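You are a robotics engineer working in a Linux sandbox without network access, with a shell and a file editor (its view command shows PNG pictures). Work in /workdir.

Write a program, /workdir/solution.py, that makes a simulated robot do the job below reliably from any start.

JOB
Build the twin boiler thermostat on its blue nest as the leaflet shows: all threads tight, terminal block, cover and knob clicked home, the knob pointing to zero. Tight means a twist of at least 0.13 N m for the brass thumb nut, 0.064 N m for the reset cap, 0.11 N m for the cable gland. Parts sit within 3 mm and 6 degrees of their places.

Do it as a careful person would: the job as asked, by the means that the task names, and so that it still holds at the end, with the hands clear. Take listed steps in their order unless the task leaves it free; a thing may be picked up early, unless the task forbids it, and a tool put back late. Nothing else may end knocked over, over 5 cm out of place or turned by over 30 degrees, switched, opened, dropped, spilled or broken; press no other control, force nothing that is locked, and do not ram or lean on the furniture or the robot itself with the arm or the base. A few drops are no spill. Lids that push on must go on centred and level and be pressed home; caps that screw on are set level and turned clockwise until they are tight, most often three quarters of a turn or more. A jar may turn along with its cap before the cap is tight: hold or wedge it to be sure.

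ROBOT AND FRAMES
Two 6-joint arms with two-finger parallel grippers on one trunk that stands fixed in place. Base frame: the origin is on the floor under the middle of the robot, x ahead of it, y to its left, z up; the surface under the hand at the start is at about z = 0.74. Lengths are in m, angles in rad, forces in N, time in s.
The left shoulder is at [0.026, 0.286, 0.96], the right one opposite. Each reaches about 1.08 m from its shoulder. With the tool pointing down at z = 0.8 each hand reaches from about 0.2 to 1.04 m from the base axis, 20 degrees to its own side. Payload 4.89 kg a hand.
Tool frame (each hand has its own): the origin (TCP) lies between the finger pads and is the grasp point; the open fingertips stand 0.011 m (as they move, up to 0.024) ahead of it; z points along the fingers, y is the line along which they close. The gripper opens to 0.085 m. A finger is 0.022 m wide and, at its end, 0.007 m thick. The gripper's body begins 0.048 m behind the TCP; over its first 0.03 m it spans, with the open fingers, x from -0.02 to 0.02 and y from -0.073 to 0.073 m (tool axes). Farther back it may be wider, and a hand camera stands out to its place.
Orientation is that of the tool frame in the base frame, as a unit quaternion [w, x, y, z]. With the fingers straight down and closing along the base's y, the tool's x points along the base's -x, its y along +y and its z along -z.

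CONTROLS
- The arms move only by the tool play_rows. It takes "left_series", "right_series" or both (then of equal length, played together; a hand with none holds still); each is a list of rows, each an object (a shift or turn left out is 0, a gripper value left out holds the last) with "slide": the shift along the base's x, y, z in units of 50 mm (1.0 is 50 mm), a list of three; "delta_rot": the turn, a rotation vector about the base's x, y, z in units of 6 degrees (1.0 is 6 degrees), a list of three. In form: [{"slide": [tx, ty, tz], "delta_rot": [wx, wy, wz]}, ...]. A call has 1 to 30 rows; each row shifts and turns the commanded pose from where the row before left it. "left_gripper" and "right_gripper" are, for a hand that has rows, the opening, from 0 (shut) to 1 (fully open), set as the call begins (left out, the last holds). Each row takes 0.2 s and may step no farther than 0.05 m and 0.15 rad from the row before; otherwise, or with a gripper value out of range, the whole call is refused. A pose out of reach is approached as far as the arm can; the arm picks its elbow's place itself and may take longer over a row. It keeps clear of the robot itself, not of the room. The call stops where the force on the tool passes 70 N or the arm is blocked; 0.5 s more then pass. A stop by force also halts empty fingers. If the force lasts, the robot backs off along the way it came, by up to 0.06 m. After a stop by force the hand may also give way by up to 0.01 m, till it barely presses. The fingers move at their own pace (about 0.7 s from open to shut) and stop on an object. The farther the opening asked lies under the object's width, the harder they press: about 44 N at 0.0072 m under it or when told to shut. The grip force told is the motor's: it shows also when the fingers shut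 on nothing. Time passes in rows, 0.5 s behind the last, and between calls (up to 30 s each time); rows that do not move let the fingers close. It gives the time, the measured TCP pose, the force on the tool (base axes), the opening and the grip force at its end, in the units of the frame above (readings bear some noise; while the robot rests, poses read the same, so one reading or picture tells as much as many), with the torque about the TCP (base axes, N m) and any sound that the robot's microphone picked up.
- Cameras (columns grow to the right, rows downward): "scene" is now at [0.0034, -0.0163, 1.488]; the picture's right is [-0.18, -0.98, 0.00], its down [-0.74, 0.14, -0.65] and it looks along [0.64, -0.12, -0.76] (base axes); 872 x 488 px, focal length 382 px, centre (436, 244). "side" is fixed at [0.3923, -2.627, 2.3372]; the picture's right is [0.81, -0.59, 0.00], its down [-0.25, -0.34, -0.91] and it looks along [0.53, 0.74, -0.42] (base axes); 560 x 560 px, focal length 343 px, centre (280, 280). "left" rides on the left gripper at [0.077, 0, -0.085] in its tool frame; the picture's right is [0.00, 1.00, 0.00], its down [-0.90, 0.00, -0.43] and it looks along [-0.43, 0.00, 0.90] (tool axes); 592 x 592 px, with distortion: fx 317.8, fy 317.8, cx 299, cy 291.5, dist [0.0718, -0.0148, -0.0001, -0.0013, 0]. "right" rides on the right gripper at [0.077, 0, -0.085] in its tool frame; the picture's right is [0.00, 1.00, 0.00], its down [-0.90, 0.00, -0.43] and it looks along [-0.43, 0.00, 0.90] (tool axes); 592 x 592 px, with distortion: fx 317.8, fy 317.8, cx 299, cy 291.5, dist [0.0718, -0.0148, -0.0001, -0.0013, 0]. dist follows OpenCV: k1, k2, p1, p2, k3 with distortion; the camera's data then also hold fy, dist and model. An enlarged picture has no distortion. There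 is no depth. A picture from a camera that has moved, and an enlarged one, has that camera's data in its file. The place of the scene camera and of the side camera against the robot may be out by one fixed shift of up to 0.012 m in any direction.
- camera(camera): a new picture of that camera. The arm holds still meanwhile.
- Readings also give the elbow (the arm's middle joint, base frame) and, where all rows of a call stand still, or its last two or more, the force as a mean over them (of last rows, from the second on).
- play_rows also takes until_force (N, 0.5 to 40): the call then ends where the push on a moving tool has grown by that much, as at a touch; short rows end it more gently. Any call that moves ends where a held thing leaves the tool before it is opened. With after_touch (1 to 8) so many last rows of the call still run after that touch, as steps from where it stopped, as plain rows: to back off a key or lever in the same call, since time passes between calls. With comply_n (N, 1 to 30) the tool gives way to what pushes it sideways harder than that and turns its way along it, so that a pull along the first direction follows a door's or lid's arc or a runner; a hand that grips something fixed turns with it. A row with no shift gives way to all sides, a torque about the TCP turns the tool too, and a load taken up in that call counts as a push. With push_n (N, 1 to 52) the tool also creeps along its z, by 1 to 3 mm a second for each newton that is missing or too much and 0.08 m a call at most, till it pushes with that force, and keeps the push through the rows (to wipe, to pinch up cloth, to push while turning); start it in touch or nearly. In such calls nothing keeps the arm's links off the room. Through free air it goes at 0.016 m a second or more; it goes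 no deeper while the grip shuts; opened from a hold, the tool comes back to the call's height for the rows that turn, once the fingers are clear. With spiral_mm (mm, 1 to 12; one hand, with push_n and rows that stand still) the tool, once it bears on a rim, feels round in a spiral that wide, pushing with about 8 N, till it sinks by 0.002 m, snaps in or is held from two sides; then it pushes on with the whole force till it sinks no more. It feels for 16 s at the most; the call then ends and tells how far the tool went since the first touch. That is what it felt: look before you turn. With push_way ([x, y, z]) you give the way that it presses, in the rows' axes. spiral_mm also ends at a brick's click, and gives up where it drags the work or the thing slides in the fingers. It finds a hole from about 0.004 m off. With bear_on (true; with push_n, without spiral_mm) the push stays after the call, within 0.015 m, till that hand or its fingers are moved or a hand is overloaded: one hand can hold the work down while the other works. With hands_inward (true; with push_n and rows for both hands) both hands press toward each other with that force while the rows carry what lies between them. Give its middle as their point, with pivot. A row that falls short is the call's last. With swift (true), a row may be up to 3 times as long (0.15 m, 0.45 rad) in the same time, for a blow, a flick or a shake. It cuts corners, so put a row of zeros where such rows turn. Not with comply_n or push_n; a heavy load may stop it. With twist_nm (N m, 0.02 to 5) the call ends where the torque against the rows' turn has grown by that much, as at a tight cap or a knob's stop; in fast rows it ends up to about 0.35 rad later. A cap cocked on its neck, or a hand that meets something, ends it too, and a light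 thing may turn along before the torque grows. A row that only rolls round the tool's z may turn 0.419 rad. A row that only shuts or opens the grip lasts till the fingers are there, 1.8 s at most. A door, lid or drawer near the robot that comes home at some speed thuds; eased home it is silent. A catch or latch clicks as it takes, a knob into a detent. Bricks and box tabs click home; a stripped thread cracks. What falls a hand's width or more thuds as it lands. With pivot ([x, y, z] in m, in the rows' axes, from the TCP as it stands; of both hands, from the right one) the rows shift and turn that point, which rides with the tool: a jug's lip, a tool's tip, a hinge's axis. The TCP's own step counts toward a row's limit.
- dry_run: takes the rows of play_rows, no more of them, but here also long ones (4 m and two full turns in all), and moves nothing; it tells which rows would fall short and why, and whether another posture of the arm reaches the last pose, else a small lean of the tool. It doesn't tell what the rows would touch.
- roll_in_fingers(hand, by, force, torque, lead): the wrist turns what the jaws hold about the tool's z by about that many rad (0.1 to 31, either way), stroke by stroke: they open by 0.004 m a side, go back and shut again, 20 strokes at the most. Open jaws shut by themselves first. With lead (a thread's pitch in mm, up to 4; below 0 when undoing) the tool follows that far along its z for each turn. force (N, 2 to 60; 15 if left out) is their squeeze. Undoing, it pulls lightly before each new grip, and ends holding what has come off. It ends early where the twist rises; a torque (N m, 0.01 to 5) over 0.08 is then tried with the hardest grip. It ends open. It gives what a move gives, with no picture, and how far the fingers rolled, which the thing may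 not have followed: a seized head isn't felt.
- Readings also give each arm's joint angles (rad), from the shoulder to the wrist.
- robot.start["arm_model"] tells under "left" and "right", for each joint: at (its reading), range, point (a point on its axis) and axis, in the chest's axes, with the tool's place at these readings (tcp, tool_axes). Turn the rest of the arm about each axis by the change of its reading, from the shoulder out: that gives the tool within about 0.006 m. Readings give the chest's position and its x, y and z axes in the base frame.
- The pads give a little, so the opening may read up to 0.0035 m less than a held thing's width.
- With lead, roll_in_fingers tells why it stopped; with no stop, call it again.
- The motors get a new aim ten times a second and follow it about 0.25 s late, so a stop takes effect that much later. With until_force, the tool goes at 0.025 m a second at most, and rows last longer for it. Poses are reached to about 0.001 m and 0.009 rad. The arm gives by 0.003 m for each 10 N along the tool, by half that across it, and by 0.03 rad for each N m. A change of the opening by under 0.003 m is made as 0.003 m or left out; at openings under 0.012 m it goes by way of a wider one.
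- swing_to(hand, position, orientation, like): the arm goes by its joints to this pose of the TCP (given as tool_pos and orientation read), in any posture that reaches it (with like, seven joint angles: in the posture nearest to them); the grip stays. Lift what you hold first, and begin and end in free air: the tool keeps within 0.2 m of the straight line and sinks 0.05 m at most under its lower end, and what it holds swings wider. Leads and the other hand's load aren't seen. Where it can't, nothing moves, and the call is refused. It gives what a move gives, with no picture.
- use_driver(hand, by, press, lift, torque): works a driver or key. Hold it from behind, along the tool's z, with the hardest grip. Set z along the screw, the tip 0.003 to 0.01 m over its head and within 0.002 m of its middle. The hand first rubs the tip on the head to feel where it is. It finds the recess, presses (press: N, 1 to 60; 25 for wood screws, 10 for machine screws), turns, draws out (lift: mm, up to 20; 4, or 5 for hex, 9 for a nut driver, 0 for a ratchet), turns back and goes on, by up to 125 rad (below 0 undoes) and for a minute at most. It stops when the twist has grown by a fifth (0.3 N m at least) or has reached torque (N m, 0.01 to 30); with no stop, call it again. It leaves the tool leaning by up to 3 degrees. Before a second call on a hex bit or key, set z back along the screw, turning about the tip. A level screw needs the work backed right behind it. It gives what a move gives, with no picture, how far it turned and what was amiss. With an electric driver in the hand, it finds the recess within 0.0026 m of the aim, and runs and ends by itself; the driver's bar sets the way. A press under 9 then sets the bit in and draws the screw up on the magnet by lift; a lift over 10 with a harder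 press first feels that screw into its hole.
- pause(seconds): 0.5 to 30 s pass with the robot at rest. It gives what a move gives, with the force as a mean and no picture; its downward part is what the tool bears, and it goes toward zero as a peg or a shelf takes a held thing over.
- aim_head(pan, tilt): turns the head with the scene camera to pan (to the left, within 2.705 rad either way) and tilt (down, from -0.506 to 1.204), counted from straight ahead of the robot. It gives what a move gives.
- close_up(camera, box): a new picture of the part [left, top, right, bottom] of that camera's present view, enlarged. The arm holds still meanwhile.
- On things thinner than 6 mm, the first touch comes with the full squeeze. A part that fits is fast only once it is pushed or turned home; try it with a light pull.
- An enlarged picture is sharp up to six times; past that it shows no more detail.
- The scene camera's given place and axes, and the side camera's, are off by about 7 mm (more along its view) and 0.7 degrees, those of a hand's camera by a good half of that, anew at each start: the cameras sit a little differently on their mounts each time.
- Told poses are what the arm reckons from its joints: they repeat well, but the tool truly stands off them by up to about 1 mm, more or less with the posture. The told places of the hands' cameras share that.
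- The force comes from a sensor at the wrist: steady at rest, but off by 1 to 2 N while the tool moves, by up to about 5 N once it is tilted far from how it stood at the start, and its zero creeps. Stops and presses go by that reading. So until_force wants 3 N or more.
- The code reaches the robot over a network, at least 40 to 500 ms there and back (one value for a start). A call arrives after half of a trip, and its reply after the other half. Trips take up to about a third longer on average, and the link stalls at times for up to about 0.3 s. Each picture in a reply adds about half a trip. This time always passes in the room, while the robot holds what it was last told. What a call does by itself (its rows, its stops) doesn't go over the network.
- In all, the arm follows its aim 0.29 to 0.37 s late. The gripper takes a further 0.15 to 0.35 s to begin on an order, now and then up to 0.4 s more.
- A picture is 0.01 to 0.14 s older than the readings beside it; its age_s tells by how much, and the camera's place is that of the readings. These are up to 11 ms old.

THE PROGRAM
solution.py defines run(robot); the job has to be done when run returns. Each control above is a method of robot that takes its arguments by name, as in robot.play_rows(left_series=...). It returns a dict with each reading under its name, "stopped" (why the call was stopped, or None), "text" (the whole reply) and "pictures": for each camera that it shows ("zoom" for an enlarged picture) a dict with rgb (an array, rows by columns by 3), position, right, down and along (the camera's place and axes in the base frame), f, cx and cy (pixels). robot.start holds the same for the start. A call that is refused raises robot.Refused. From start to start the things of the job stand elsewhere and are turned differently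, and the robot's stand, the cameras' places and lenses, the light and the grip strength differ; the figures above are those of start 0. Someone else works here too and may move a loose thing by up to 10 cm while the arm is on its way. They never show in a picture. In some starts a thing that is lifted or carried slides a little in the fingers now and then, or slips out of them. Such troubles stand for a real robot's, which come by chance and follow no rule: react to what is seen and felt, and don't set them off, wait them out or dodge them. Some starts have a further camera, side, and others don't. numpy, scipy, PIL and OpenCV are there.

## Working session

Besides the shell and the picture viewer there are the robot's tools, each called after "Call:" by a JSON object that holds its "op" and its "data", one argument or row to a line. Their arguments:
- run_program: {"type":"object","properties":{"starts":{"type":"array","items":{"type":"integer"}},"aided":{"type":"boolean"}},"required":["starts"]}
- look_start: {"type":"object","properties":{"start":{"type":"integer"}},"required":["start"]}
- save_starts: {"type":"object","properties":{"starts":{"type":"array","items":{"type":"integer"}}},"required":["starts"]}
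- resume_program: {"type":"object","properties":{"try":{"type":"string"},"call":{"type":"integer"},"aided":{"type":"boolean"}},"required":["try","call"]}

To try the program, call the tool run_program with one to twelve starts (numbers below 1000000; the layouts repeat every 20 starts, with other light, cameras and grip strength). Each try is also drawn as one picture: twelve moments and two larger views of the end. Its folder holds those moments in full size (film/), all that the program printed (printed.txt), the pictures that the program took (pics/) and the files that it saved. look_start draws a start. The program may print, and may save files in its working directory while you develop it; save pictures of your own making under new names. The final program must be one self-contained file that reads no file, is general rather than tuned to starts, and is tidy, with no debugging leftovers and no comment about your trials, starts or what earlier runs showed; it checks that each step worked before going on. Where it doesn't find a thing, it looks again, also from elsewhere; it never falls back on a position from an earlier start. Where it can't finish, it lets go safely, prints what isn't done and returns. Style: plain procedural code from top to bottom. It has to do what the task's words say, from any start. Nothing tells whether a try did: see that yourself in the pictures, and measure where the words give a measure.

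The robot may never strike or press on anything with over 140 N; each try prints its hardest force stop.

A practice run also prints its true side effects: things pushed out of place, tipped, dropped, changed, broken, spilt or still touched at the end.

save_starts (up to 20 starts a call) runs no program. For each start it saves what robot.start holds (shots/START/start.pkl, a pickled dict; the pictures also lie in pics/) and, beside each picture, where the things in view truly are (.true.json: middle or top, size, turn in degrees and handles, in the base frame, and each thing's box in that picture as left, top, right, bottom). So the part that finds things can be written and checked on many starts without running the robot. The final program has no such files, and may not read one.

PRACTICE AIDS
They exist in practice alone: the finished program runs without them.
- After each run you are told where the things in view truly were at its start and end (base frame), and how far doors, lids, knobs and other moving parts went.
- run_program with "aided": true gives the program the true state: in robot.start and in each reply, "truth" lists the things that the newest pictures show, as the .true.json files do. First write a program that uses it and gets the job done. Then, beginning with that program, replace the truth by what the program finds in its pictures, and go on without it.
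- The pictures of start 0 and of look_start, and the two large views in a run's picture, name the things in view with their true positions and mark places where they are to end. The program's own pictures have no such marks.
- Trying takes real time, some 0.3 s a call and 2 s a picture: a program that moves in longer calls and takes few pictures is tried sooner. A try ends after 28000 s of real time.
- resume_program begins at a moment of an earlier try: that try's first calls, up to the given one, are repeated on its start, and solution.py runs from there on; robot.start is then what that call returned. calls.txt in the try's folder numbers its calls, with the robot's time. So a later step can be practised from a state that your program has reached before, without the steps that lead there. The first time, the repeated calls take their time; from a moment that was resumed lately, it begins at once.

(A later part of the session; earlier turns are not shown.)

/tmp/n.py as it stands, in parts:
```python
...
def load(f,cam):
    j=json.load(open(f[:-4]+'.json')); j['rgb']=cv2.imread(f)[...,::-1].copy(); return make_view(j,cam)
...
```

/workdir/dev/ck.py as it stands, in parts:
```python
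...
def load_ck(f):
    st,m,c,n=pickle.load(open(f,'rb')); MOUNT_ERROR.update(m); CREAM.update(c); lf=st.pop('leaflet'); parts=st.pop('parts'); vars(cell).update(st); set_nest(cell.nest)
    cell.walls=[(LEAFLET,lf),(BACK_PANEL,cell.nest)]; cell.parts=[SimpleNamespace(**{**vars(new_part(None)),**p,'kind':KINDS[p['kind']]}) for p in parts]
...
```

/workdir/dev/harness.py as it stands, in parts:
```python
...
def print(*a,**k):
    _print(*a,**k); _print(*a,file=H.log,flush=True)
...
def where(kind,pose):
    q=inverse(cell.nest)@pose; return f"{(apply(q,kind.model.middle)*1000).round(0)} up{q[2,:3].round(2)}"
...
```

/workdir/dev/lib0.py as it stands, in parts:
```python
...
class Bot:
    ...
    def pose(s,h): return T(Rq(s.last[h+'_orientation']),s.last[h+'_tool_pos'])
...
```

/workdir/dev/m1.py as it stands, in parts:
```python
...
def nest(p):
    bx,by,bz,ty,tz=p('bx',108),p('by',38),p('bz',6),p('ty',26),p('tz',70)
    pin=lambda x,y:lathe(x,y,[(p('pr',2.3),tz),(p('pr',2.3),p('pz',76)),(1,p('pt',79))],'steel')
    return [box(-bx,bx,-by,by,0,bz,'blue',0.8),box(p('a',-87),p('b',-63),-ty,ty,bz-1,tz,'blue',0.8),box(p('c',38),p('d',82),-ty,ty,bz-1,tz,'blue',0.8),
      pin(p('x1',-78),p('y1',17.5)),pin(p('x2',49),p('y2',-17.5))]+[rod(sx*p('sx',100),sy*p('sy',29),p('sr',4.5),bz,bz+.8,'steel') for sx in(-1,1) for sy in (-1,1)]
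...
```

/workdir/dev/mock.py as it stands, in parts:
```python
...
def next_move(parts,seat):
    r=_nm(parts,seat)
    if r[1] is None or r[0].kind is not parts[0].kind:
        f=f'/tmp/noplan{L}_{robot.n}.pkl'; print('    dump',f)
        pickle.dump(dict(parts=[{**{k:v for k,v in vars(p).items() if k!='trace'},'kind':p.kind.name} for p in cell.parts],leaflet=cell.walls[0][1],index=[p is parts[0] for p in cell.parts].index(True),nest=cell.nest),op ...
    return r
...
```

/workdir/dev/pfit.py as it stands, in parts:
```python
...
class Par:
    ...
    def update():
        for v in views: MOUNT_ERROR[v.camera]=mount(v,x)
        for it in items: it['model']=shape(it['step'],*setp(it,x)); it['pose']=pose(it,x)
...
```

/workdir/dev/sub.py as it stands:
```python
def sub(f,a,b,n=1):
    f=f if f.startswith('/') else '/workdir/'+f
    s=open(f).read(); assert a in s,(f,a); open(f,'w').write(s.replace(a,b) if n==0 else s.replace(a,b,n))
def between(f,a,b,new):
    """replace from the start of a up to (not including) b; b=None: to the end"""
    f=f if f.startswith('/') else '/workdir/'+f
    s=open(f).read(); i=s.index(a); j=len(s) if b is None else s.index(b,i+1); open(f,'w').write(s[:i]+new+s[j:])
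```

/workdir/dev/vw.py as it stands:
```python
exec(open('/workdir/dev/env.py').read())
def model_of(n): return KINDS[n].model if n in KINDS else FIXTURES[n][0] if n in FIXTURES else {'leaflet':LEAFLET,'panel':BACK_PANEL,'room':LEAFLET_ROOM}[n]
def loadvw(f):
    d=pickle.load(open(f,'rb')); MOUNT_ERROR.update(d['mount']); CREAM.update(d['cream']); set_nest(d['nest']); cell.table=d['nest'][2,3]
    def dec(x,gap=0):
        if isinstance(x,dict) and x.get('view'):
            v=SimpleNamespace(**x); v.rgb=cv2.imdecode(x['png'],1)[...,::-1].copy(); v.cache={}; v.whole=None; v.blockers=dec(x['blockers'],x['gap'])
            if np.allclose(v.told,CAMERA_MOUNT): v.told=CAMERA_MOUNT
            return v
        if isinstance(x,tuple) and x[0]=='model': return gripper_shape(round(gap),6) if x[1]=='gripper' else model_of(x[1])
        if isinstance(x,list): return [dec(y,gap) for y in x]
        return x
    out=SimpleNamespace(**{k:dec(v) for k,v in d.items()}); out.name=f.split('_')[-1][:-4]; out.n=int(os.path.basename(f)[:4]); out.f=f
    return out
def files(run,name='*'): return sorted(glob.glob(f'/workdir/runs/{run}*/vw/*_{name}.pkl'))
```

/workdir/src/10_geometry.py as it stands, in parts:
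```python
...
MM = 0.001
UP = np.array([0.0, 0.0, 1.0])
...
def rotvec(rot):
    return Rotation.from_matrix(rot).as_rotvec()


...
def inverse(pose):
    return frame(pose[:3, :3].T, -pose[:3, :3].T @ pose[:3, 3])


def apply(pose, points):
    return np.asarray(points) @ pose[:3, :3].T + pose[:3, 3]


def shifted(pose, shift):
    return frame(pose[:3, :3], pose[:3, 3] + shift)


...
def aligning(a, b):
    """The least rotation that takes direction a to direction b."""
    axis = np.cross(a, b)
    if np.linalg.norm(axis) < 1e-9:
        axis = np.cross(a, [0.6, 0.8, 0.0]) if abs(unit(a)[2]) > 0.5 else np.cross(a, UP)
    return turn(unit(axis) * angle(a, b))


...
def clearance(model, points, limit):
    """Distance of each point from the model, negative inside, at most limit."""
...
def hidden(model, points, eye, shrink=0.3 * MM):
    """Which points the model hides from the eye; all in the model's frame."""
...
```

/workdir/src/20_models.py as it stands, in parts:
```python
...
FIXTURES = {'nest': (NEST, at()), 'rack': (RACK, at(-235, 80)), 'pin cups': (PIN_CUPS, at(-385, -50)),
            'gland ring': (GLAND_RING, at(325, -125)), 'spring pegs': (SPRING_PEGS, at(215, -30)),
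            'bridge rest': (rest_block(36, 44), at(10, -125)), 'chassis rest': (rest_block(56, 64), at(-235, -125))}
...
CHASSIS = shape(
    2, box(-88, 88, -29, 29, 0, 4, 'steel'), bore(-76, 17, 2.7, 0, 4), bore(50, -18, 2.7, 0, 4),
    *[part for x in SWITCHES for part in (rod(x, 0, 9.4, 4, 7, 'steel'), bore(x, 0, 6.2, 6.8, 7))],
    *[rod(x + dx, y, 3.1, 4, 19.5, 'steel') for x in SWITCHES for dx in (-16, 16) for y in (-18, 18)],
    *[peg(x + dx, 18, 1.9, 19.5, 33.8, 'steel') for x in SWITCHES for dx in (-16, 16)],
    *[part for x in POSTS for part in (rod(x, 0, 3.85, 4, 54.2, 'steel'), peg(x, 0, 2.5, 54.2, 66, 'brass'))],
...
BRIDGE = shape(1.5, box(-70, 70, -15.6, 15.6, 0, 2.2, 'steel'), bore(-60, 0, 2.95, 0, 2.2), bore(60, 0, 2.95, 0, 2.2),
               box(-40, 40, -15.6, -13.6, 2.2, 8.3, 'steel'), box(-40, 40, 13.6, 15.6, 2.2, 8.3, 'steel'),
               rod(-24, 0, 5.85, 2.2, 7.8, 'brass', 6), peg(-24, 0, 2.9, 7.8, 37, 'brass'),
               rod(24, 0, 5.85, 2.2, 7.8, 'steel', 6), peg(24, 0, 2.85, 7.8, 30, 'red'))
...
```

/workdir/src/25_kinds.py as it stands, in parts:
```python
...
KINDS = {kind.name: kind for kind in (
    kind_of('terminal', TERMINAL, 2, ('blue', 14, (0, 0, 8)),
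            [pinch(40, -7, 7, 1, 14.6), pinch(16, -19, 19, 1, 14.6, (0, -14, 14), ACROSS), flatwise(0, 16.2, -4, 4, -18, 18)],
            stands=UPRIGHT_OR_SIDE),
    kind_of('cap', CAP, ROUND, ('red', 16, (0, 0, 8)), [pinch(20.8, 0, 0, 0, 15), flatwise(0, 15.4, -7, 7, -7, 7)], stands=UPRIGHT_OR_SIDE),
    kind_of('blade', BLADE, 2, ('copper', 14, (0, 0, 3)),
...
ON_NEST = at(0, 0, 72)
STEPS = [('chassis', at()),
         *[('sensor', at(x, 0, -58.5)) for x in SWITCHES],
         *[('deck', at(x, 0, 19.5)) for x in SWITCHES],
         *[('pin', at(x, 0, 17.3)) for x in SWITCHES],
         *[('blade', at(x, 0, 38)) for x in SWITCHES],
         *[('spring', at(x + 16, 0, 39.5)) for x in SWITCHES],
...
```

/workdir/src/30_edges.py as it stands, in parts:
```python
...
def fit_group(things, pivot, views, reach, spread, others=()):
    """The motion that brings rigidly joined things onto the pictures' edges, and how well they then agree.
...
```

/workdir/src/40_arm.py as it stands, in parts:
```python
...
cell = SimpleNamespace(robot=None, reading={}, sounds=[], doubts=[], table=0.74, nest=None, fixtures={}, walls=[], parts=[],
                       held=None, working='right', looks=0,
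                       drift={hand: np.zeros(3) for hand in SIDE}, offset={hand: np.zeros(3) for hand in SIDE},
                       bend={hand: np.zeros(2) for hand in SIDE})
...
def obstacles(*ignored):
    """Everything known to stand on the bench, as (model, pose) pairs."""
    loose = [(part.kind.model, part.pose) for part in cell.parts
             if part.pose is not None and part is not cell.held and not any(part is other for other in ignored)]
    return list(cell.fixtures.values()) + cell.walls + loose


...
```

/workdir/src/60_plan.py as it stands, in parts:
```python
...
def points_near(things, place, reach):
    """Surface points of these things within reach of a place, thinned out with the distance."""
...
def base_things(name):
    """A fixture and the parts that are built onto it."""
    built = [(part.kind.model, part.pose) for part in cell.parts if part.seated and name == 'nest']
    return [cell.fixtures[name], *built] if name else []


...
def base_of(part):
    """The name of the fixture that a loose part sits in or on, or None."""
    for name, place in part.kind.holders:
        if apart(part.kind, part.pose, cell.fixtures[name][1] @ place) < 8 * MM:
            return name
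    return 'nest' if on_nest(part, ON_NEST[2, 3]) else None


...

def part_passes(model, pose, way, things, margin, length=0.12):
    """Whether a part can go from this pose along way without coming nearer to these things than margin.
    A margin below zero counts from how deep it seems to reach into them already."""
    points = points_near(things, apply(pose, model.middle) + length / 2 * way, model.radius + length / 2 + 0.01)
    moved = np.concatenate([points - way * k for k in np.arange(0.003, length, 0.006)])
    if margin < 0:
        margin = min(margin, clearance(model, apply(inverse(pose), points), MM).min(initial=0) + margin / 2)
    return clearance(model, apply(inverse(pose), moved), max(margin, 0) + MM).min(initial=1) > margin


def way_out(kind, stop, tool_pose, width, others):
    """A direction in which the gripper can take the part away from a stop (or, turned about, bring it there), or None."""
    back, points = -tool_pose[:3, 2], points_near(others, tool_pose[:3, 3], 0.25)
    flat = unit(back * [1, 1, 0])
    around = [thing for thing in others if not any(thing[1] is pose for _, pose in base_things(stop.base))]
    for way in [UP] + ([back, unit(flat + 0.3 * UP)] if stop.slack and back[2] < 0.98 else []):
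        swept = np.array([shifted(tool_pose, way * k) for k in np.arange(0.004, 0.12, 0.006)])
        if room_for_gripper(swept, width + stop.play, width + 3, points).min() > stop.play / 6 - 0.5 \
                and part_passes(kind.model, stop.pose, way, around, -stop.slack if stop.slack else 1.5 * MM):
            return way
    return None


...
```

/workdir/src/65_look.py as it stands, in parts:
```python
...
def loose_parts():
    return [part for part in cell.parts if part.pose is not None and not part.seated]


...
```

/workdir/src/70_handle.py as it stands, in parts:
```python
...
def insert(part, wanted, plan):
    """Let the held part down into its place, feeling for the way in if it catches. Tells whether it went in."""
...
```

```bash
cd /workdir; cat src/20_models.py; cat dev/ck.py
```

```text
# ---------------------------------------------------------------- fixtures and parts, in millimetres


def peg(x, y, radius, z0, z1, colour):
    return lathe(x, y, [(radius, z0), (radius, z1 - radius), (radius / 2, z1)], colour)


def bolts(z, *places):
    return [part for x, y in places for part in (rod(x, y, 5, z, z + 0.8, 'steel'), rod(x, y, 3.9, z + 0.8, z + 3.6, 'steel'))]


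def stud(x, y, z, radius, colour):
    """A round bar that reaches from -x to x."""
    steps = np.linspace(0.3, np.pi - 0.3, 6)
    return stack([[(-x, y - half, level), (x, y - half, level), (x, y + half, level), (-x, y + half, level)]
                  for half, level in zip(radius * np.sin(steps), z - radius * np.cos(steps))], colour)


def wedge(depth, height):
    return stack([[(-212, y, z), (212, y, z), (212, depth - y, z), (-212, depth - y, z)]
                  for y, z in ((0, 0), (0.53 * height, height))], 'paper')


def rest_block(inner, outer):
    return shape(2, box(-inner, inner, -7, 7, 0, 2.5, 'cream'), *bolts(2.5, (8 - inner, 0), (inner - 8, 0)),
                 *[box(a, b, -18, 18, 0, 10, 'cream', 0.8) for a, b in ((-outer, -inner), (inner, outer))])


NEST = shape(2.5, box(-108.1, 108.1, -38.5, 38.5, 0, 8.2, 'blue', 0.8), box(-85.9, -62.1, -25.8, 25.8, 7, 72, 'blue', 0.8),
             box(38.1, 81.8, -25.8, 25.8, 7, 72, 'blue', 0.8), peg(-76, 17, 2.45, 72, 81, 'steel'),
             peg(50, -18, 2.45, 72, 81, 'steel'), *bolts(8, (-100, -28), (-100, 28), (100, -28), (100, 28)))
RACK = shape(2.5, box(-70, 70, -20.1, 20.1, 60.3, 72, 'cream'), bore(-35, 0, 4.8, 60.3, 72), bore(35, 0, 4.8, 60.3, 72),
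             box(-70, -62, -20.1, 20.1, 0, 60.3, 'cream'), box(62, 70, -20.1, 20.1, 0, 60.3, 'cream'),
             box(-84, -70, -9, 9, 0, 2.6, 'steel'), box(70, 84, -9, 9, 0, 2.6, 'steel'), *bolts(2.6, (-78, 0), (78, 0)))
PIN_CUPS = shape(2, box(-18.2, 18.2, -50.2, 50.2, 0, 2.5, 'cream'), *[rod(0, y, 8.85, 2.5, 25, 'cream') for y in (-25, 25)],
                 *[bore(0, y, 2.85, 10, 25) for y in (-25, 25)], *bolts(2.5, (0, -43), (0, 43)))
GLAND_RING = shape(1.5, box(-13.2, 13.2, -26.2, 26.2, 0, 2.3, 'cream'), rod(0, 0, 10.8, 2.3, 10.7, 'cream'),
                   bore(0, 0, 6.1, 2.3, 10.7), *bolts(2.3, (0, -19), (0, 19)))
SPRING_PEGS = shape(2, box(-50.2, 50.2, -14.2, 14.2, 0, 2.8, 'cream'), *[peg(x, 0, 1.8, 2.8, 9.5, 'steel') for x in (-25, 25)],
                    *bolts(2.8, (-42, 0), (42, 0)))
LEAFLET = shape(6, wedge(280, 262))
LEAFLET_FOOT = shape(4, wedge(40, 25), box(-240, 240, -25, 30, -1, 0, 'bench'))
LEAFLET_ROOM = shape(12, box(-230, 290, 200, 300, 0, 130, 'paper'), box(-230, 290, 250, 400, 0, 300, 'paper'))
BACK_PANEL = shape(12, box(-640, 640, 485, 500, 0, 700, 'cream'))
BENCH_FRONT = -0.21
WHOLE_BENCH = np.array([-0.62, BENCH_FRONT]), np.array([0.62, 0.4])
FIXTURES = {'nest': (NEST, at()), 'rack': (RACK, at(-235, 80)), 'pin cups': (PIN_CUPS, at(-385, -50)),
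            'gland ring': (GLAND_RING, at(325, -125)), 'spring pegs': (SPRING_PEGS, at(215, -30)),
            'bridge rest': (rest_block(36, 44), at(10, -125)), 'chassis rest': (rest_block(56, 64), at(-235, -125))}

SWITCHES, POSTS = (-36, 12), (-72, 48)
CHASSIS = shape(
    2, box(-88, 88, -29, 29, 0, 4, 'steel'), bore(-76, 17, 2.7, 0, 4), bore(50, -18, 2.7, 0, 4),
    *[part for x in SWITCHES for part in (rod(x, 0, 9.4, 4, 7, 'steel'), bore(x, 0, 6.2, 6.8, 7))],
    *[rod(x + dx, y, 3.1, 4, 19.5, 'steel') for x in SWITCHES for dx in (-16, 16) for y in (-18, 18)],
    *[peg(x + dx, 18, 1.9, 19.5, 33.8, 'steel') for x in SWITCHES for dx in (-16, 16)],
    *[part for x in POSTS for part in (rod(x, 0, 3.85, 4, 54.2, 'steel'), peg(x, 0, 2.5, 54.2, 66, 'brass'))],
    *[box(x - 0.8, x + 0.8, -15, 15, 4, 5, 'steel') for x in (61.4, 80.6)],
    *[box(x - 5, x + 5, y - 1.2, y + 1.2, 4, 8.5, 'steel') for x in (-64, 64) for y in (-24.8, 24.8)],
    *[box(x - 1.2, x + 1.2, -8, 8, 4, 8.5, 'steel') for x in (-83.8, 83.8)])
SENSOR = shape(1.5, lathe(0, 0, [(1.5, -0.2), (3.25, 2.1), (3.25, 38.8), (1.15, 42.7), (1.15, 58.6)], 'copper'),
               lathe(0, 0, [(2.4, 58.6), (4, 61.1), (4, 65.5)], 'brass'), lathe(0, 0, [(17, 65.5), (18, 66.5), (18, 72.6), (17, 73.6)], 'steel'),
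               lathe(0, 0, [(13.5, 73.6), (12, 73.9)], 'steel'), rod(0, 0, 3.8, 73.9, 75.7, 'steel'), crease=0.75)
DECK = shape(1.5, box(-22, 22, -24, 24, 0, 10, 'cream'), bore(0, 0, 2.9, 0, 10),
             *[part for s in (-1, 1) for part in (bore(16 * s, 18, 2.3, 0, 10), rod(16 * s, 0, 3.5, 10, 18.2, 'cream'),
                                                  box(11 * s - 3, 11 * s + 3, -22, -11, 10, 10.8, 'brass'),
                                                  rod(11 * s, -16.5, 2.5, 10.8, 11.4, 'dark'))],
             peg(-16, 0, 1.93, 18.2, 26, 'steel'), peg(16, 0, 1.93, 18.2, 31, 'green'))
PIN = shape(0.8, lathe(0, 0, [(1.2, 0), (2.45, 1.9), (2.45, 13.1)], 'red'), rod(0, 0, 5.8, 13.1, 20.8, 'red'))
BLADE = shape(1, box(-22, 22, -8.5, 8.5, 0, 1.3, 'copper'), box(-22, 22, -8.5, -7.1, 1.3, 8.2, 'copper'),
              box(-22, 22, 7.1, 8.5, 1.3, 8.2, 'copper'), rod(0, 0, 2.7, 1.3, 2.6, 'steel'),
              bore(-16, 0, 2.8, 0, 1.3), bore(16, 0, 2.8, 0, 1.3))
SPRING = shape(0.8, rod(0, 0, 4.8, 0, 13.3, 'green'), bore(0, 0, 3.65, 0, 13.3))
TERMINAL = shape(1.2, box(-8, 8, -20, 20, 0, 15.7, 'blue', 1),
                 *[part for y in (-15, -5, 5, 15) for part in (rod(0, y, 3.35, 15.7, 16.1, 'dark'), stud(8.2, y, 7, 2.6, 'brass'))])
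BRIDGE = shape(1.5, box(-70, 70, -15.6, 15.6, 0, 2.2, 'steel'), bore(-60, 0, 2.95, 0, 2.2), bore(60, 0, 2.95, 0, 2.2),
               box(-40, 40, -15.6, -13.6, 2.2, 8.3, 'steel'), box(-40, 40, 13.6, 15.6, 2.2, 8.3, 'steel'),
               rod(-24, 0, 5.85, 2.2, 7.8, 'brass', 6), peg(-24, 0, 2.9, 7.8, 37, 'brass'),
               rod(24, 0, 5.85, 2.2, 7.8, 'steel', 6), peg(24, 0, 2.85, 7.8, 30, 'red'))
NUT = shape(1, rod(0, 0, 6.6, 0, 1.8, 'brass'), lathe(0, 0, [(9.6, 1.8), (9.9, 2.4), (9.9, 9.6), (9.5, 10.5)], 'brass'),
            bore(0, 0, 2.87, 0, 10.5))
COVER = shape(2.5, box(-88, 88, -29, 29, 69, 71.2, 'grey'), *[box(-87.5, 87.5, y - 1, y + 1, 0, 69, 'grey') for y in (-28, 28)],
              *[box(x - 1, x + 1, -28.5, 28.5, 0, 69, 'grey') for x in (-87, 87)],
              rod(-36, 0, 15, 71.2, 73.6, 'grey'), bore(-36, 0, 4.3, 69, 73.6), rod(12, 0, 6.4, 71.2, 77, 'grey'),
              bore(12, 0, 4, 69, 77), rod(65, 0, 10.8, 71.2, 73.3, 'grey'), bore(65, 0, 5.9, 69, 73.3))
GLAND = shape(1, lathe(0, 0, [(4.4, 0), (5.4, 1.5), (5.4, 6)], 'white'), rod(0, 0, 12.6, 6, 11, 'white', 6),
              rod(0, 0, 8.9, 11, 14, 'white'), lathe(0, 0, [(11.4, 14), (11.4, 24.3), (8.5, 29.1)], 'white'),
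              bore(0, 0, 4.4, 24.3, 29.1))
GLAND.corners = GLAND.corners[np.linalg.norm(GLAND.corners[:, :2], axis=1) < 12 * MM]  # It rests on its round body.
CAP = shape(1, rod(0, 0, 10.4, 0, 15.4, 'red'), bore(0, 0, 6.9, 0, 2))
BEZEL = shape(1.2, rod(0, 0, 22, 0, 7.2, 'steel'), bore(0, 0, 15.5, 0, 7.2))
KNOB = shape(1.2, rod(0, 0, 14.15, 0, 20.9, 'dark'), box(1.9, 15, -1.3, 1.3, 20.7, 21.4, 'white'),
             box(13.5, 15, -1.3, 1.3, 1, 20.7, 'white'), bore(0, 0, 4.3, 0, 2))
exec(open('/workdir/dev/world.py').read())
def load_ck(f):
    st,m,c,n=pickle.load(open(f,'rb')); MOUNT_ERROR.update(m); CREAM.update(c); lf=st.pop('leaflet'); parts=st.pop('parts'); vars(cell).update(st); set_nest(cell.nest)
    cell.walls=[(LEAFLET,lf),(BACK_PANEL,cell.nest)]; cell.parts=[SimpleNamespace(**{**vars(new_part(None)),**p,'kind':KINDS[p['kind']]}) for p in parts]
def play_out(verbose=True,limit=8):
    """plan the current step to its end, moving the parts as planned"""
    name,seat=STEPS[sum(p.seated for p in cell.parts)]; seat=cell.nest@ON_NEST@seat; out=[]
    for i in range(limit):
        parts=sorted([p for p in cell.parts if p.kind.name==name and not p.seated and p.pose is not None],key=lambda p:(base_of(p) is None,-p.touched))
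        t=time.time(); part,m=next_move(parts,seat)
        if m is None:
            out.append('NONE')
            if verbose: print('   none',where(parts[0].kind,parts[0].pose))
            if parts[0].stuck>=2: return out
            parts[0].stuck+=1; continue
        if verbose: print('  ',part.kind.name,where(part.kind,part.pose),m.hand,f'w{m.width:.0f}',tl(m.take),'->','SEAT' if m.target.seat else m.target.base or where(part.kind,m.target.pose),f'{time.time()-t:.0f}s')
        out.append(m.hand[0]+':'+('SEAT' if m.target.seat else m.target.base or 'bench')); cell.working=m.hand; part.stuck=0; part.touched+=1
        part.pose=m.target.fall@shifted(m.wanted,-m.target.drop*UP)
        if m.target.seat: part.seated=True; return out
    return out
if __name__=='__main__' and len(sys.argv)>1 and sys.argv[1].endswith('.pkl'):
    for f in sys.argv[1:]:
        load_ck(f); print(f,'nest',cell.nest[:3,3]); print([ (apply(inverse(cell.nest),s)[:2]*1000).round().tolist() for s in free_spots(obstacles())]); play_out()
```

```bash
cd /workdir; export OMP_NUM_THREADS=1 OPENBLAS_NUM_THREADS=1; cat > /tmp/a.py <<'E'
exec(open('/workdir/dev/vw.py').read())
d=loadvw('runs/024_start86/vw/0447_0382_stock.pkl')
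built=[(KINDS[p['kind']].model,p['pose']) for p in pickle.load(open(d.f,'rb'))['parts'] if p['seated']]
piv=cell.nest@ON_NEST
m,s=fit_group(built,piv,d.views,3*MM,[.005,.005,.001,.01,.01,.05])
print((inverse(piv)@m@piv)[:3,3]*1000,np.degrees(rotvec(m[:3,:3])),s)
m,s=fit_group([cell.fixtures['nest']],piv,d.views,3*MM,[.005,.005,.001,.01,.01,.05],built)
print((inverse(piv)@m@piv)[:3,3]*1000,np.degrees(rotvec(m[:3,:3])),s)
E
python3 /tmp/a.py; ls keep/ck | grep ^86_ | sort -t_ -k2 -n | sed -n 16,24p; cat src/30_edges.py
```

```text
[-0.078  0.255  0.569] [0.172 0.066 0.21 ] 0.5701408566840526
[0.299 0.134 0.426] [-0.017  0.148  0.048] 0.5800105428776765
86_579.80.pkl
86_612.50.pkl
86_637.60.pkl
86_672.20.pkl
86_708.50.pkl
86_754.10.pkl
86_786.50.pkl
86_815.10.pkl
86_843.30.pkl
# ---------------------------------------------------------------- fitting models to the edges in pictures


def make_view(picture, camera):
    told = frame(np.column_stack([picture['right'], picture['down'], picture['along']]), picture['position'])
    return SimpleNamespace(rgb=picture['rgb'], f=picture['f'], centre=np.array([picture['cx'], picture['cy']]) - 0.5,
                           told=told, camera=camera, blockers=[], cache={}, whole=None)


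def eye_pose(view):
    return view.told @ MOUNT_ERROR[view.camera]


def pixels(view, local):
    """Pixel places of points given in the camera's frame."""
    return view.centre + view.f * local[..., :2] / np.maximum(local[..., 2:], 1e-3)


def inside(view, uv, margin=2.0):
    return np.all((uv > margin) & (uv < np.array(view.rgb.shape[1::-1]) - 1 - margin), axis=-1)


def lookup(image, uv):
    return cv2.remap(image, np.ascontiguousarray(uv, np.float32), None, cv2.INTER_LINEAR,
                     borderMode=cv2.BORDER_REPLICATE)


def gradients(rgb, blur):
    """Per pixel, the colour change as a structure tensor (xx - yy, 2 xy, xx + yy), in grey levels per edge."""
    soft, mean = cv2.GaussianBlur(rgb.astype(np.float32), (0, 0), blur), np.full(3, 1 / 3, np.float32)
    gain = float(np.hypot(blur, 1.0) * 2.5 / 8) ** 2 * 110 / (soft @ mean + 30)
    gx, gy = (cv2.Sobel(soft, cv2.CV_32F, i, 1 - i) for i in (1, 0))
    xx, yy, xy = (a * b @ mean * gain for a, b in ((gx, gx), (gy, gy), (gx, gy)))
    return cv2.merge([xx - yy, 2 * xy, xx + yy])


def gradients_at(view, blur, uv):
    """The gradients at these pixel places, worked out on the piece of the picture that holds them."""
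    left, top = np.maximum(uv.min(axis=(0, 1)) - 3 * blur - 2, 0).astype(int)
    right, bottom = (uv.max(axis=(0, 1)) + 3 * blur + 4).astype(int)
    return lookup(gradients(view.rgb[top:bottom, left:right], blur), uv - (left, top))


def screened(view, model, pose, points, others):
    """Which of the model's points are hidden by itself, by the gripper or by the other things."""
    eye, world, result = eye_pose(view)[:3, 3], apply(pose, points), np.zeros(len(points), bool)
    middle = apply(pose, model.middle) - eye
    for other, place in [(model, pose), *view.blockers, *others]:
        centre = place[:3, :3] @ other.middle + place[:3, 3] - eye
        apart = centre - middle * min(max(centre @ middle / (middle @ middle), 0), 1)
        if apart @ apart < (other.radius + model.radius) ** 2 and not result.all():
            back = inverse(place)
            result[~result] = hidden(other, apply(back, world[~result]), apply(back, eye))
    return result


def unblocked(view, model, pose, points, others):
    """Which of the model's points lie in the picture and are hidden by nothing."""
    seen = inside(view, pixels(view, apply(inverse(eye_pose(view)) @ pose, points)))
    seen[seen] = ~screened(view, model, pose, points[seen], others)
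    return seen


def facing_edges(model, eye):
    """The edge samples that are an outline or a sharp crease as seen from the eye (in the model's frame)."""
    front = np.einsum('nkj,nj->nk', model.faces, eye - model.points) > 0
    return np.flatnonzero((front[:, 0] != front[:, 1]) | (model.sharp & front[:, 0]))


def edge_normals(view, local, points, tangents):
    uv = pixels(view, apply(local, points))
    along = (pixels(view, apply(local, points + 0.1 * MM * tangents)) - uv) / (0.1 * MM)
    return uv, unit(along[:, ::-1] * [1, -1]), np.linalg.norm(along, axis=1)


def match_edges(view, model, pose, reach, others=()):
    """For each visible edge sample, the picture's edges that lie within reach across it."""
    local = inverse(eye_pose(view)) @ pose
    chosen = facing_edges(model, inverse(local)[:3, 3])
    full = model.weights[chosen].sum()
    chosen = chosen[unblocked(view, model, pose, model.points[chosen], others)]
    if len(chosen) < 8:
        return None
    points = model.points[chosen]
    uv, normals, stretch = edge_normals(view, local, points, model.tangents[chosen])
    scale = view.f / apply(local, model.middle)[2]
    step = max(reach * scale / 12, 0.4)
    offsets = np.arange(-13, 14) * step
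    tensor = gradients_at(view, 0.8 if step < 0.9 else 1.5 if step < 2 else 3.0, uv[:, None] + offsets[None, :, None] * normals[:, None])
    across = tensor[..., 0] * (normals[:, :1] ** 2 - normals[:, 1:] ** 2) + tensor[..., 1] * 2 * normals[:, :1] * normals[:, 1:]
    profile = np.sqrt(np.maximum(1.8 * across - 0.8 * tensor[..., 2], 0))
    before, middle, after = profile[:, :-2], profile[:, 1:-1], profile[:, 2:]
    peaks = np.where((middle >= before) & (middle > after), middle, 0)
    places = offsets[1:-1] + step * np.clip(0.5 * (after - before) / np.maximum(2 * middle - before - after, 1e-6), -0.5, 0.5)
    best = np.argsort(-peaks, axis=1)[:, :4]
    peaks = np.take_along_axis(peaks, best, axis=1)
    return SimpleNamespace(
        view=view, chosen=chosen, full=full, points=points, normals=normals, scale=scale,
        targets=np.sum(uv * normals, axis=1)[:, None] + np.take_along_axis(places, best, axis=1),
        strength=peaks ** 2 / (peaks ** 2 + 12.0 ** 2) * (0.5 + 0.5 * peaks / (peaks[:, :1] + 1e-6)),
        weights=model.weights[chosen] * np.minimum(stretch / scale, 1))


def across_edges(match, local):
    return np.sum(pixels(match.view, apply(local, match.points)) * match.normals, axis=1)


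def assign(match, now, width):
    """Soft assignment of samples to picture edges: the pull on each (m) and how far it is to be trusted."""
    off = (match.targets - now[:, None]) / match.scale
    liking = match.strength * np.exp(-0.5 * (off / max(width, 0.8 / match.scale)) ** 2)
    total = liking.sum(axis=1)
    return (liking * off).sum(axis=1) / (total + 1e-9), match.weights * total / (total + 0.25), liking.max(axis=1)


def solve(matches, locate, x, spread, width):
    """Gauss-Newton on x, where locate(x, match) is the model's pose in that match's camera and x is about zero +- spread."""
    now = [across_edges(m, locate(x, m)) for m in matches]
    slopes = [np.column_stack([across_edges(m, locate(x + 1e-5 * e, m)) - base for e in np.eye(len(x))]) / (1e-5 * m.scale)
              for m, base in zip(matches, now)]
    change = np.zeros(len(x))
    for share in (1.0, 0.8, 0.65, 0.5, 0.5):
        lhs, rhs = np.diag(1 / spread ** 2), -(x + change) / spread ** 2
        for match, base, slope in zip(matches, now, slopes):
            pull, trust, _ = assign(match, base + slope @ change * match.scale, width * share)
            trust = trust * min(0.25, 40 / match.weights.sum()) / max(0.25 * MM, width * share, 1 / match.scale) ** 2
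            lhs += slope.T @ (slope * trust[:, None])
            rhs += slope.T @ (pull * trust)
        change += np.linalg.solve(lhs, rhs)
    return x + change


def edge_score(matches, locate, width=0.4 * MM):
    """The share of the visible edges that the pictures bear out."""
    found = sum(m.weights @ assign(m, across_edges(m, locate(m)), width)[2] for m in matches)
    return found / max(sum(m.weights.sum() for m in matches), 0.3 * matches[0].full)


def fit_group(things, pivot, views, reach, spread, others=()):
    """The motion that brings rigidly joined things onto the pictures' edges, and how well they then agree.
    spread holds the doubt in their given poses, along and about the pivot's axes."""
    spread, x, tails = np.asarray(spread, float), np.zeros(6), [inverse(pivot) @ pose for _, pose in things]

    def locate(values, match):
        return match.head @ twist(values) @ match.tail

    while True:
        moved, matches = [(model, pivot @ twist(x) @ tail) for (model, _), tail in zip(things, tails)], []
        for view, (i, (model, pose)) in product(views, enumerate(moved)):
            match = match_edges(view, model, pose, reach, [*others, *moved[:i], *moved[i + 1:]])
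            if match:
                match.head, match.tail = inverse(eye_pose(view)) @ pivot, tails[i]
                matches.append(match)
        if not matches:
            return np.eye(4), 0.0
        x = solve(matches, locate, x, spread, reach / 2.2)
        if reach < 0.8 * MM:
            return pivot @ twist(x) @ inverse(pivot), edge_score(matches, lambda m: locate(x, m))
        reach /= 2


def fit_pose(model, pose, views, reach, spread, others=()):
    """A pose refined on the pictures' edges, and how well they bear it out."""
    motion, score = fit_group([(model, pose)], frame(pos=apply(pose, model.middle)), views, reach, spread, others)
    return motion @ pose, score
```

```bash
cd /workdir; export OMP_NUM_THREADS=1 OPENBLAS_NUM_THREADS=1; sed -n '/^def shape/,$p' src/10_geometry.py; cat dev/world.py; cat > /tmp/a.py <<'E'
import sys; sys.argv=sys.argv[:1]
exec(open('/workdir/dev/ck.py').read())
load_ck('/workdir/keep/ck/86_708.50.pkl')
p=[p for p in cell.parts if p.kind.name=='bridge'][0]
ch=[p for p in cell.parts if p.kind.name=='chassis'][0]
for k in range(40,70,2):
    q=shifted(p.pose,k*MM*UP); print(k,round(clearance(BRIDGE,apply(inverse(q)@ch.pose,CHASSIS.cloud),5*MM).min()*1000,2),end='; ')
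c=apply(inverse(cell.nest)@p.pose,BRIDGE.corners)*1000; print(c[c[:,1].argmax()])
E
python3 /tmp/a.py
```

```text
def shape(step, *parts, crease=0.6):
    """Edge samples, surface samples and convex layers of a model, sampled every step millimetres.
    An edge counts as sharp where the cosine between its faces' normals is under crease."""
    step *= MM
    edges = np.concatenate([stack_edges(part) for part in parts])
    length = np.linalg.norm(edges[:, 1] - edges[:, 0], axis=1)
    count = np.ceil(length / step + 1e-6).astype(int)
    index = np.repeat(np.arange(len(edges)), count)
    share = np.concatenate([(np.arange(n) + 0.5) / n for n in count])[:, None]
    planes, slabs, paints = zip(*[slab for part in parts if part.solid for slab in stack_slabs(part)])
    corners = np.concatenate(slabs)
    model = SimpleNamespace(
        step=step, index=index, share=share, low=corners.min(axis=0), high=corners.max(axis=0),
        points=edges[index, 0] * (1 - share) + edges[index, 1] * share,
        tangents=unit(edges[index, 1] - edges[index, 0]), faces=edges[index, 2:], weights=(length / count / step)[index],
        sharp=np.sum(edges[index, 2] * edges[index, 3], axis=1) < crease,
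        planes=np.array(planes), slabs=slabs, paints=paints, corners=corners, templates={},
        centres=np.array([c.mean(axis=0) for c in slabs]),
        radii=np.array([np.linalg.norm(c - c.mean(axis=0), axis=1).max() for c in slabs]))
    model.middle = (model.low + model.high) / 2
    model.radius = np.linalg.norm(corners - model.middle, axis=1).max()
    rng = np.random.default_rng(0)
    skins = [(*stack_skin(part, step, rng), part.colour) for part in parts if part.solid]
    skin, normals = np.concatenate([s[0] for s in skins]), np.concatenate([s[1] for s in skins])
    colours = np.concatenate([[s[2]] * len(s[0]) for s in skins])
    keep = clearance(model, skin + 0.2 * MM * normals, MM) > 0
    for part in parts:
        if not part.solid:
            low, high = part.rings[0].mean(axis=0), part.rings[-1].mean(axis=0)
            wide = np.linalg.norm(part.rings[0, 0] - low)
            keep &= (np.linalg.norm(skin[:, :2] - low[:2], axis=1) > wide) | (skin[:, 2] < low[2] - 0.1 * MM) \
                | (skin[:, 2] > high[2] + 0.1 * MM)
    model.skin, model.normals, model.colours = skin[keep], normals[keep], colours[keep]
    model.cloud = np.concatenate([model.skin, model.points[model.sharp]])
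    return model


def resting_sides(model):
    """The directions, in a model's frame, that can point up when it lies on a flat top."""
    planes, middle = ConvexHull(model.corners).equations, model.skin.mean(axis=0)
    feet = middle - (planes[:, :3] @ middle + planes[:, 3])[:, None] * planes[:, :3]
    return -planes[(feet @ planes[:, :3].T + planes[:, 3]).max(axis=1) < 0.02 * MM, :3]


def squared_distances(a, b):
    return np.sum(a * a, axis=1)[:, None] - 2 * a @ b.T + np.sum(b * b, axis=1)


def clearance(model, points, limit):
    """Distance of each point from the model, negative inside, at most limit."""
    result = np.full(len(points), limit, float)
    near = np.flatnonzero(np.all((points > model.low - limit) & (points < model.high + limit), axis=1))
    for some in np.array_split(near, len(near) // 2000 + 1):
        i, s = np.nonzero(squared_distances(points[some], model.centres) < (model.radii + limit) ** 2)
        planes = model.planes[s]
        depth = np.einsum('nkj,nj->nk', planes[..., :3], points[some[i]]) + planes[..., 3]
        np.minimum.at(result, some[i], depth.max(axis=1))
    return result


def hidden(model, points, eye, shrink=0.3 * MM):
    """Which points the model hides from the eye; all in the model's frame."""
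    way = points - eye
    far = np.linalg.norm(way, axis=1)
    way /= far[:, None]
    centres = model.centres - eye
    along = way @ centres.T
    i, s = np.nonzero((np.sum(centres ** 2, axis=1) - along ** 2 < model.radii ** 2)
                      & (along - model.radii < far[:, None]))
    outside = (model.planes[..., :3] @ eye + model.planes[..., 3] + shrink)[s]
    slope = np.einsum('nkj,nj->nk', model.planes[s, :, :3], way[i]) + 1e-12
    crossing = -outside / slope
    enter = np.where(slope < 0, crossing, 0).max(axis=1)
    leave = np.where(slope > 0, crossing, far[i, None]).min(axis=1)
    result = np.zeros(len(points), bool)
    result[i[enter < np.minimum(leave, far[i])]] = True
    return result
exec(open('/workdir/dev/env.py').read())
def world(L):
    cal=pickle.load(open(f'/workdir/keep/survey/cal{L}.pkl','rb')); N=cal['right'][1].copy(); N[:3,3]=(N[:3,3]+cal['left'][1][:3,3])/2; set_nest(N); cell.table=N[2,3]
    lf,found=pickle.load(open(f'/workdir/keep/survey/found{L}.pkl','rb'))
    cell.walls=[(LEAFLET,lf),(BACK_PANEL,N)]; cell.parts=[new_part(KINDS[n]) for n,p in found]
    for q,(n,p) in zip(cell.parts,found): q.pose=p
def where(kind,pose):
    q=inverse(cell.nest)@pose; return f"{(apply(q,kind.model.middle)*1000).round(0)} up{q[2,:3].round(2)} z{q[:3,2].round(2)}"
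def tl(T): return f"{np.degrees(np.arccos(min(1,-T[2,2]))):.0f}{'^' if T[2,0]>.1 else 'v' if T[2,0]<-.1 else ''}"
40 5.0; 42 5.0; 44 5.0; 46 5.0; 48 4.47; 50 2.83; 52 1.01; 54 0.39; 56 -0.0; 58 -0.39; 60 -1.06; 62 -1.05; 64 -1.09; 66 0.47; 68 0.71; [-51.736 -21.912  11.998]
```

```bash
cd /workdir; export OMP_NUM_THREADS=1 OPENBLAS_NUM_THREADS=1; python3 - <<'E'
import sys; sys.path.insert(0,'dev')
from sub import *
between('src/60_plan.py',"def part_passes(","def way_out(",'''def cuts_through(model, points, way, length, graze):
    """Whether a model that goes along way passes through one of these points, farther inside its outline than graze."""
    across = aligning(UP, way).T[:2] * graze
    for shift in (*across, *-across):
        points = points[hidden(model, points + shift, -10 * way)]
    return not hidden(model, points - length * way, -10 * way).all()


def part_passes(model, pose, way, things, margin, length=0.12):
    """Whether a part can go from this pose along way without coming nearer to these things than margin.
    A margin below zero counts from how deep it seems to reach into them already."""
    points = points_near(things, apply(pose, model.middle) + length / 2 * way, model.radius + length / 2 + 0.01)
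    points, way = apply(inverse(pose), points), way @ pose[:3, :3]
    if margin < 0:
        gaps = clearance(model, points, 0.01)
        margin = min(margin, gaps.min(initial=0) + margin / 2)
        if cuts_through(model, points[gaps > MM - margin], way, length, -margin):
            return False
    moved = np.concatenate([points - way * k for k in np.arange(0.003, length, 0.006)])
    return clearance(model, moved, max(margin, 0) + MM).min(initial=1) > margin


''')
E
grep -n -A8 "^def aligning" src/10_geometry.py; cat dev/env.py | head -12; python3 dev/ck.py keep/ck/86_708.50.pkl keep/ck/86_874*.pkl
```

```text
61:def aligning(a, b):
62-    """The least rotation that takes direction a to direction b."""
63-    axis = np.cross(a, b)
64-    if np.linalg.norm(axis) < 1e-9:
65-        axis = np.cross(a, [0.6, 0.8, 0.0]) if abs(unit(a)[2]) > 0.5 else np.cross(a, UP)
66-    return turn(unit(axis) * angle(a, b))
67-
68-
69-# ---------------------------------------------------------------- shapes
"""dev: exec the source files into one namespace"""
import glob,sys,pickle,time,os,json
sys.path.insert(0,'/workdir/dev')
for _f in sorted(glob.glob('/workdir/src/*.py')): exec(compile(open(_f).read(),_f,'exec'))
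np.set_printoptions(precision=3,suppress=True,linewidth=170)
from sheet import sheet
def overlay(view,items,crop=None,size=None,others=(),k=2,col=(255,0,255),rad=12):
    im=cv2.resize(view.rgb[...,::-1],None,fx=k,fy=k,interpolation=cv2.INTER_CUBIC); U=[np.zeros((0,2))]
    for model,pose in items:
        local=inverse(eye_pose(view))@pose
        ch=facing_edges(model,inverse(local)[:3,3]); ch=ch[unblocked(view,model,pose,model.points[ch],[o for o in items if o[1] is not pose]+list(others))]
        U.append((pixels(view,apply(local,model.points[ch]))+.5)*k-.5)
keep/ck/86_708.50.pkl nest [0.619 0.05  0.74 ]
[[-460.0, 220.0], [460.0, 220.0], [330.0, 220.0], [-330.0, 210.0], [-100.0, 160.0], [-450.0, 90.0], [140.0, -130.0], [-100.0, -130.0]]
   bridge [ 14. -54.  24.] up[-0.04  0.2   0.98] z[ 0.   -0.2   0.98] right w54 18v -> [ 130. -130.   18.] up[0. 0. 1.] z[0. 0. 1.] 14s
   bridge [ 130. -130.   18.] up[ 0. -0.  1.] z[ 0. -0.  1.] right w31 0 -> SEAT 1sTraceback (most recent call last):
  File "/workdir/dev/ck.py", line 23, in <module>
    load_ck(f); print(f,'nest',cell.nest[:3,3]); print([ (apply(inverse(cell.nest),s)[:2]*1000).round().tolist() for s in free_spots(obstacles())]); play_out()
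    ~~~~~~~^^^
  File "/workdir/dev/ck.py", line 3, in load_ck
    st,m,c,n=pickle.load(open(f,'rb')); MOUNT_ERROR.update(m); CREAM.update(c); lf=st.pop('leaflet'); parts=st.pop('parts'); vars(cell).update(st); set_nest(cell.nest)
                         ~~~~^^^^^^^^
FileNotFoundError: [Errno 2] No such file or directory: 'keep/ck/86_874*.pkl'
```

```bash
cd /workdir; export OMP_NUM_THREADS=1 OPENBLAS_NUM_THREADS=1; cat > /tmp/a.py <<'E'
import sys; sys.argv=sys.argv[:1]
exec(open('/workdir/dev/ck.py').read())
load_ck('/workdir/keep/ck/86_708.50.pkl')
name,seat=STEPS[sum(p.seated for p in cell.parts)]; seat=cell.nest@ON_NEST@seat
p,m=next_move([p for p in cell.parts if p.kind.name==name],seat); print(m.way@cell.nest[:3,:3])
_ct=cuts_through; seen=set(); n=0; t=time.time()
for f in sorted(glob.glob('keep/ck/*.pkl')):
    if int(os.path.basename(f).split('_')[0])<56: continue
    try: load_ck(f)
    except Exception as e: continue
    for p in loose_parts():
        key=(f.split('_')[0],p.kind.name,tuple((p.pose[:3,3]*200).round()))
        if key in seen: continue
        seen.add(key); n+=1
        around=[t for t in obstacles(p) if not any(t[1] is q for _,q in base_things(base_of(p)))]
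        cuts_through=_ct; new=part_passes(p.kind.model,p.pose,UP,around,-1.2*MM)
        if not new:
            cuts_through=lambda *a:False; old=part_passes(p.kind.model,p.pose,UP,around,-1.2*MM)
            if old: print(f,p.kind.name,where(p.kind,p.pose))
print(n,time.time()-t)
E
python3 /tmp/a.py 2>&1 | head -50
```

```text
[-0.023 -0.315  0.949]
keep/ck/56_159.10.pkl blade [-454.  -41.    4.] up[-0.    0.01  1.  ] z[ 0.01 -0.    1.  ]
keep/ck/57_108.80.pkl blade [-305.   20.    4.] up[0.01 0.01 1.  ] z[ 0.01 -0.01  1.  ]
keep/ck/66_149.40.pkl blade [-221.   53.    5.] up[-0.    0.1   0.99] z[ 0.01 -0.1   0.99]
keep/ck/74_105.70.pkl blade [-262.   42.    4.] up[ 0. -0.  1.] z[ 0. -0.  1.]
keep/ck/76_106.10.pkl blade [-454.  -41.    4.] up[0.   0.01 1.  ] z[ 0.01 -0.01  1.  ]
keep/ck/77_109.90.pkl chassis [-208.   -2.   41.] up[ 0.05 -0.13  0.99] z[-0.04 -0.13  0.99]
keep/ck/86_141.20.pkl blade [-221.   53.    4.] up[0.01 0.01 1.  ] z[-0.   -0.02  1.  ]
keep/ck/86_708.50.pkl bridge [ 14. -54.  24.] up[-0.04  0.2   0.98] z[ 0.   -0.2   0.98]
753 7.865814208984375
```

```bash
cd /workdir; export OMP_NUM_THREADS=1 OPENBLAS_NUM_THREADS=1; cat > /tmp/a.py <<'E'
import sys; sys.argv=sys.argv[:1]
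exec(open('/workdir/dev/ck.py').read())
names={id(k.model):n for n,k in KINDS.items()}; names.update({id(m):n for n,(m,_) in FIXTURES.items()})
for f in '56_159.10 57_108.80 74_105.70 77_109.90'.split():
    load_ck(f'keep/ck/{f}.pkl')
    for p in loose_parts():
        for t in obstacles(p):
            if not any(t[1] is q for _,q in base_things(base_of(p))) and not part_passes(p.kind.model,p.pose,UP,[t],-1.2*MM):
                print(f,p.kind.name,where(p.kind,p.pose),'blocked by',names.get(id(t[0])),(apply(inverse(cell.nest)@t[1],t[0].middle)*1000).round())
E
python3 /tmp/a.py 2>&1 | head -50; grep -h -E "blade \[" runs/016_start56/printed.txt runs/016_start57/printed.txt runs/023_start74/printed.txt | head; grep -h "chassis \[" runs/023_start77/printed.txt
```

```text
56_159.10 blade [-454.  -41.    4.] up[-0.    0.01  1.  ] z[ 0.01 -0.    1.  ] blocked by sensor [-453.  -12.   11.]
57_108.80 blade [-305.   20.    4.] up[0.01 0.01 1.  ] z[ 0.01 -0.01  1.  ] blocked by chassis [-208.   -2.   41.]
57_108.80 nut [-174.   22.    6.] up[ 0.05 -0.    1.  ] z[ 0.01 -0.05  1.  ] blocked by chassis [-208.   -2.   41.]
57_108.80 chassis [-208.   -2.   41.] up[ 0.05 -0.13  0.99] z[-0.04 -0.13  0.99] blocked by rack [-235.   80.   36.]
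74_105.70 blade [-262.   42.    4.] up[ 0. -0.  1.] z[ 0. -0.  1.] blocked by rack [-235.   80.   36.]
77_109.90 blade [-305.   20.    4.] up[0.01 0.01 1.  ] z[ 0.   -0.01  1.  ] blocked by chassis [-208.   -2.   41.]
77_109.90 nut [-174.   23.    6.] up[0.03 0.01 1.  ] z[ 0.01 -0.03  1.  ] blocked by chassis [-208.   -2.   41.]
77_109.90 chassis [-208.   -2.   41.] up[ 0.05 -0.13  0.99] z[-0.04 -0.13  0.99] blocked by rack [-235.   80.   36.]
77_109.90 bezel [-210.   -4.    3.] up[0.03 0.01 1.  ] z[ 0.01 -0.03  1.  ] blocked by chassis [-208.   -2.   41.]
  [279 t483 r802] blade [-354.  179.    5.] up[0.03 0.08 1.  ] left w17 z3.7 5>0 way1.0 to SEAT 1s
  [300 t513 r845] blade [-454.  -41.    4.] up[0. 0. 1.] left w17 z2.7 0>0 way1.0 to SEAT 1s
  [320 t642 r992] blade [-330.  -48.    4.] up[ 0. -0.  1.] left w17 z2.7 0>0 way1.0 to SEAT 2s
  [341 t677 r1037] blade [-305.   20.    4.] up[0. 0. 1.] left w17 z2.7 0>0 way1.0 to SEAT 1s
  [281 t524 r855] blade [-151.   10.    4.] up[-0.01  0.03  1.  ] left w17 z2.7 2>0 way1.0 to SEAT 2s
  [302 t555 r891] NO PLAN blade [-262.   42.    4.] up[ 0. -0.  1.] 0s
    [302 t555 r891] LOOK FOR blade [-262.   42.    4.] up[ 0. -0.  1.] 
  [310 t575 r927] blade [-262.   43.    4.] up[-0.  0.  1.] left w44 z11.2 45>45 way0.7 to [-230.  -30.    4.] up[0. 0. 1.] 10s
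  [329 t618 r968] blade [-230.  -30.    4.] up[0. 0. 1.] left w17 z2.7 0>0 way1.0 to SEAT 1s
  [331 t624 r973] blade [-233.  -32.    4.] up[-0.  0.  1.] left w17 z2.7 0>0 way1.0 to SEAT 1s
  [53 t110 r358] chassis [-208.   -2.   41.] up[ 0.05 -0.13  0.99] right w42 z6.5 8>0 way1.0 to SEAT 3s
    [66 t167 r401] LOOK FOR chassis [-112.   47.  138.] up[ 0.07 -0.02  1.  ] tumbled
  [135 t344 r618] chassis [-124.  -89.   33.] up[ 0. -0.  1.] right w42 z6.5 0>0 way1.0 to SEAT 1s
```

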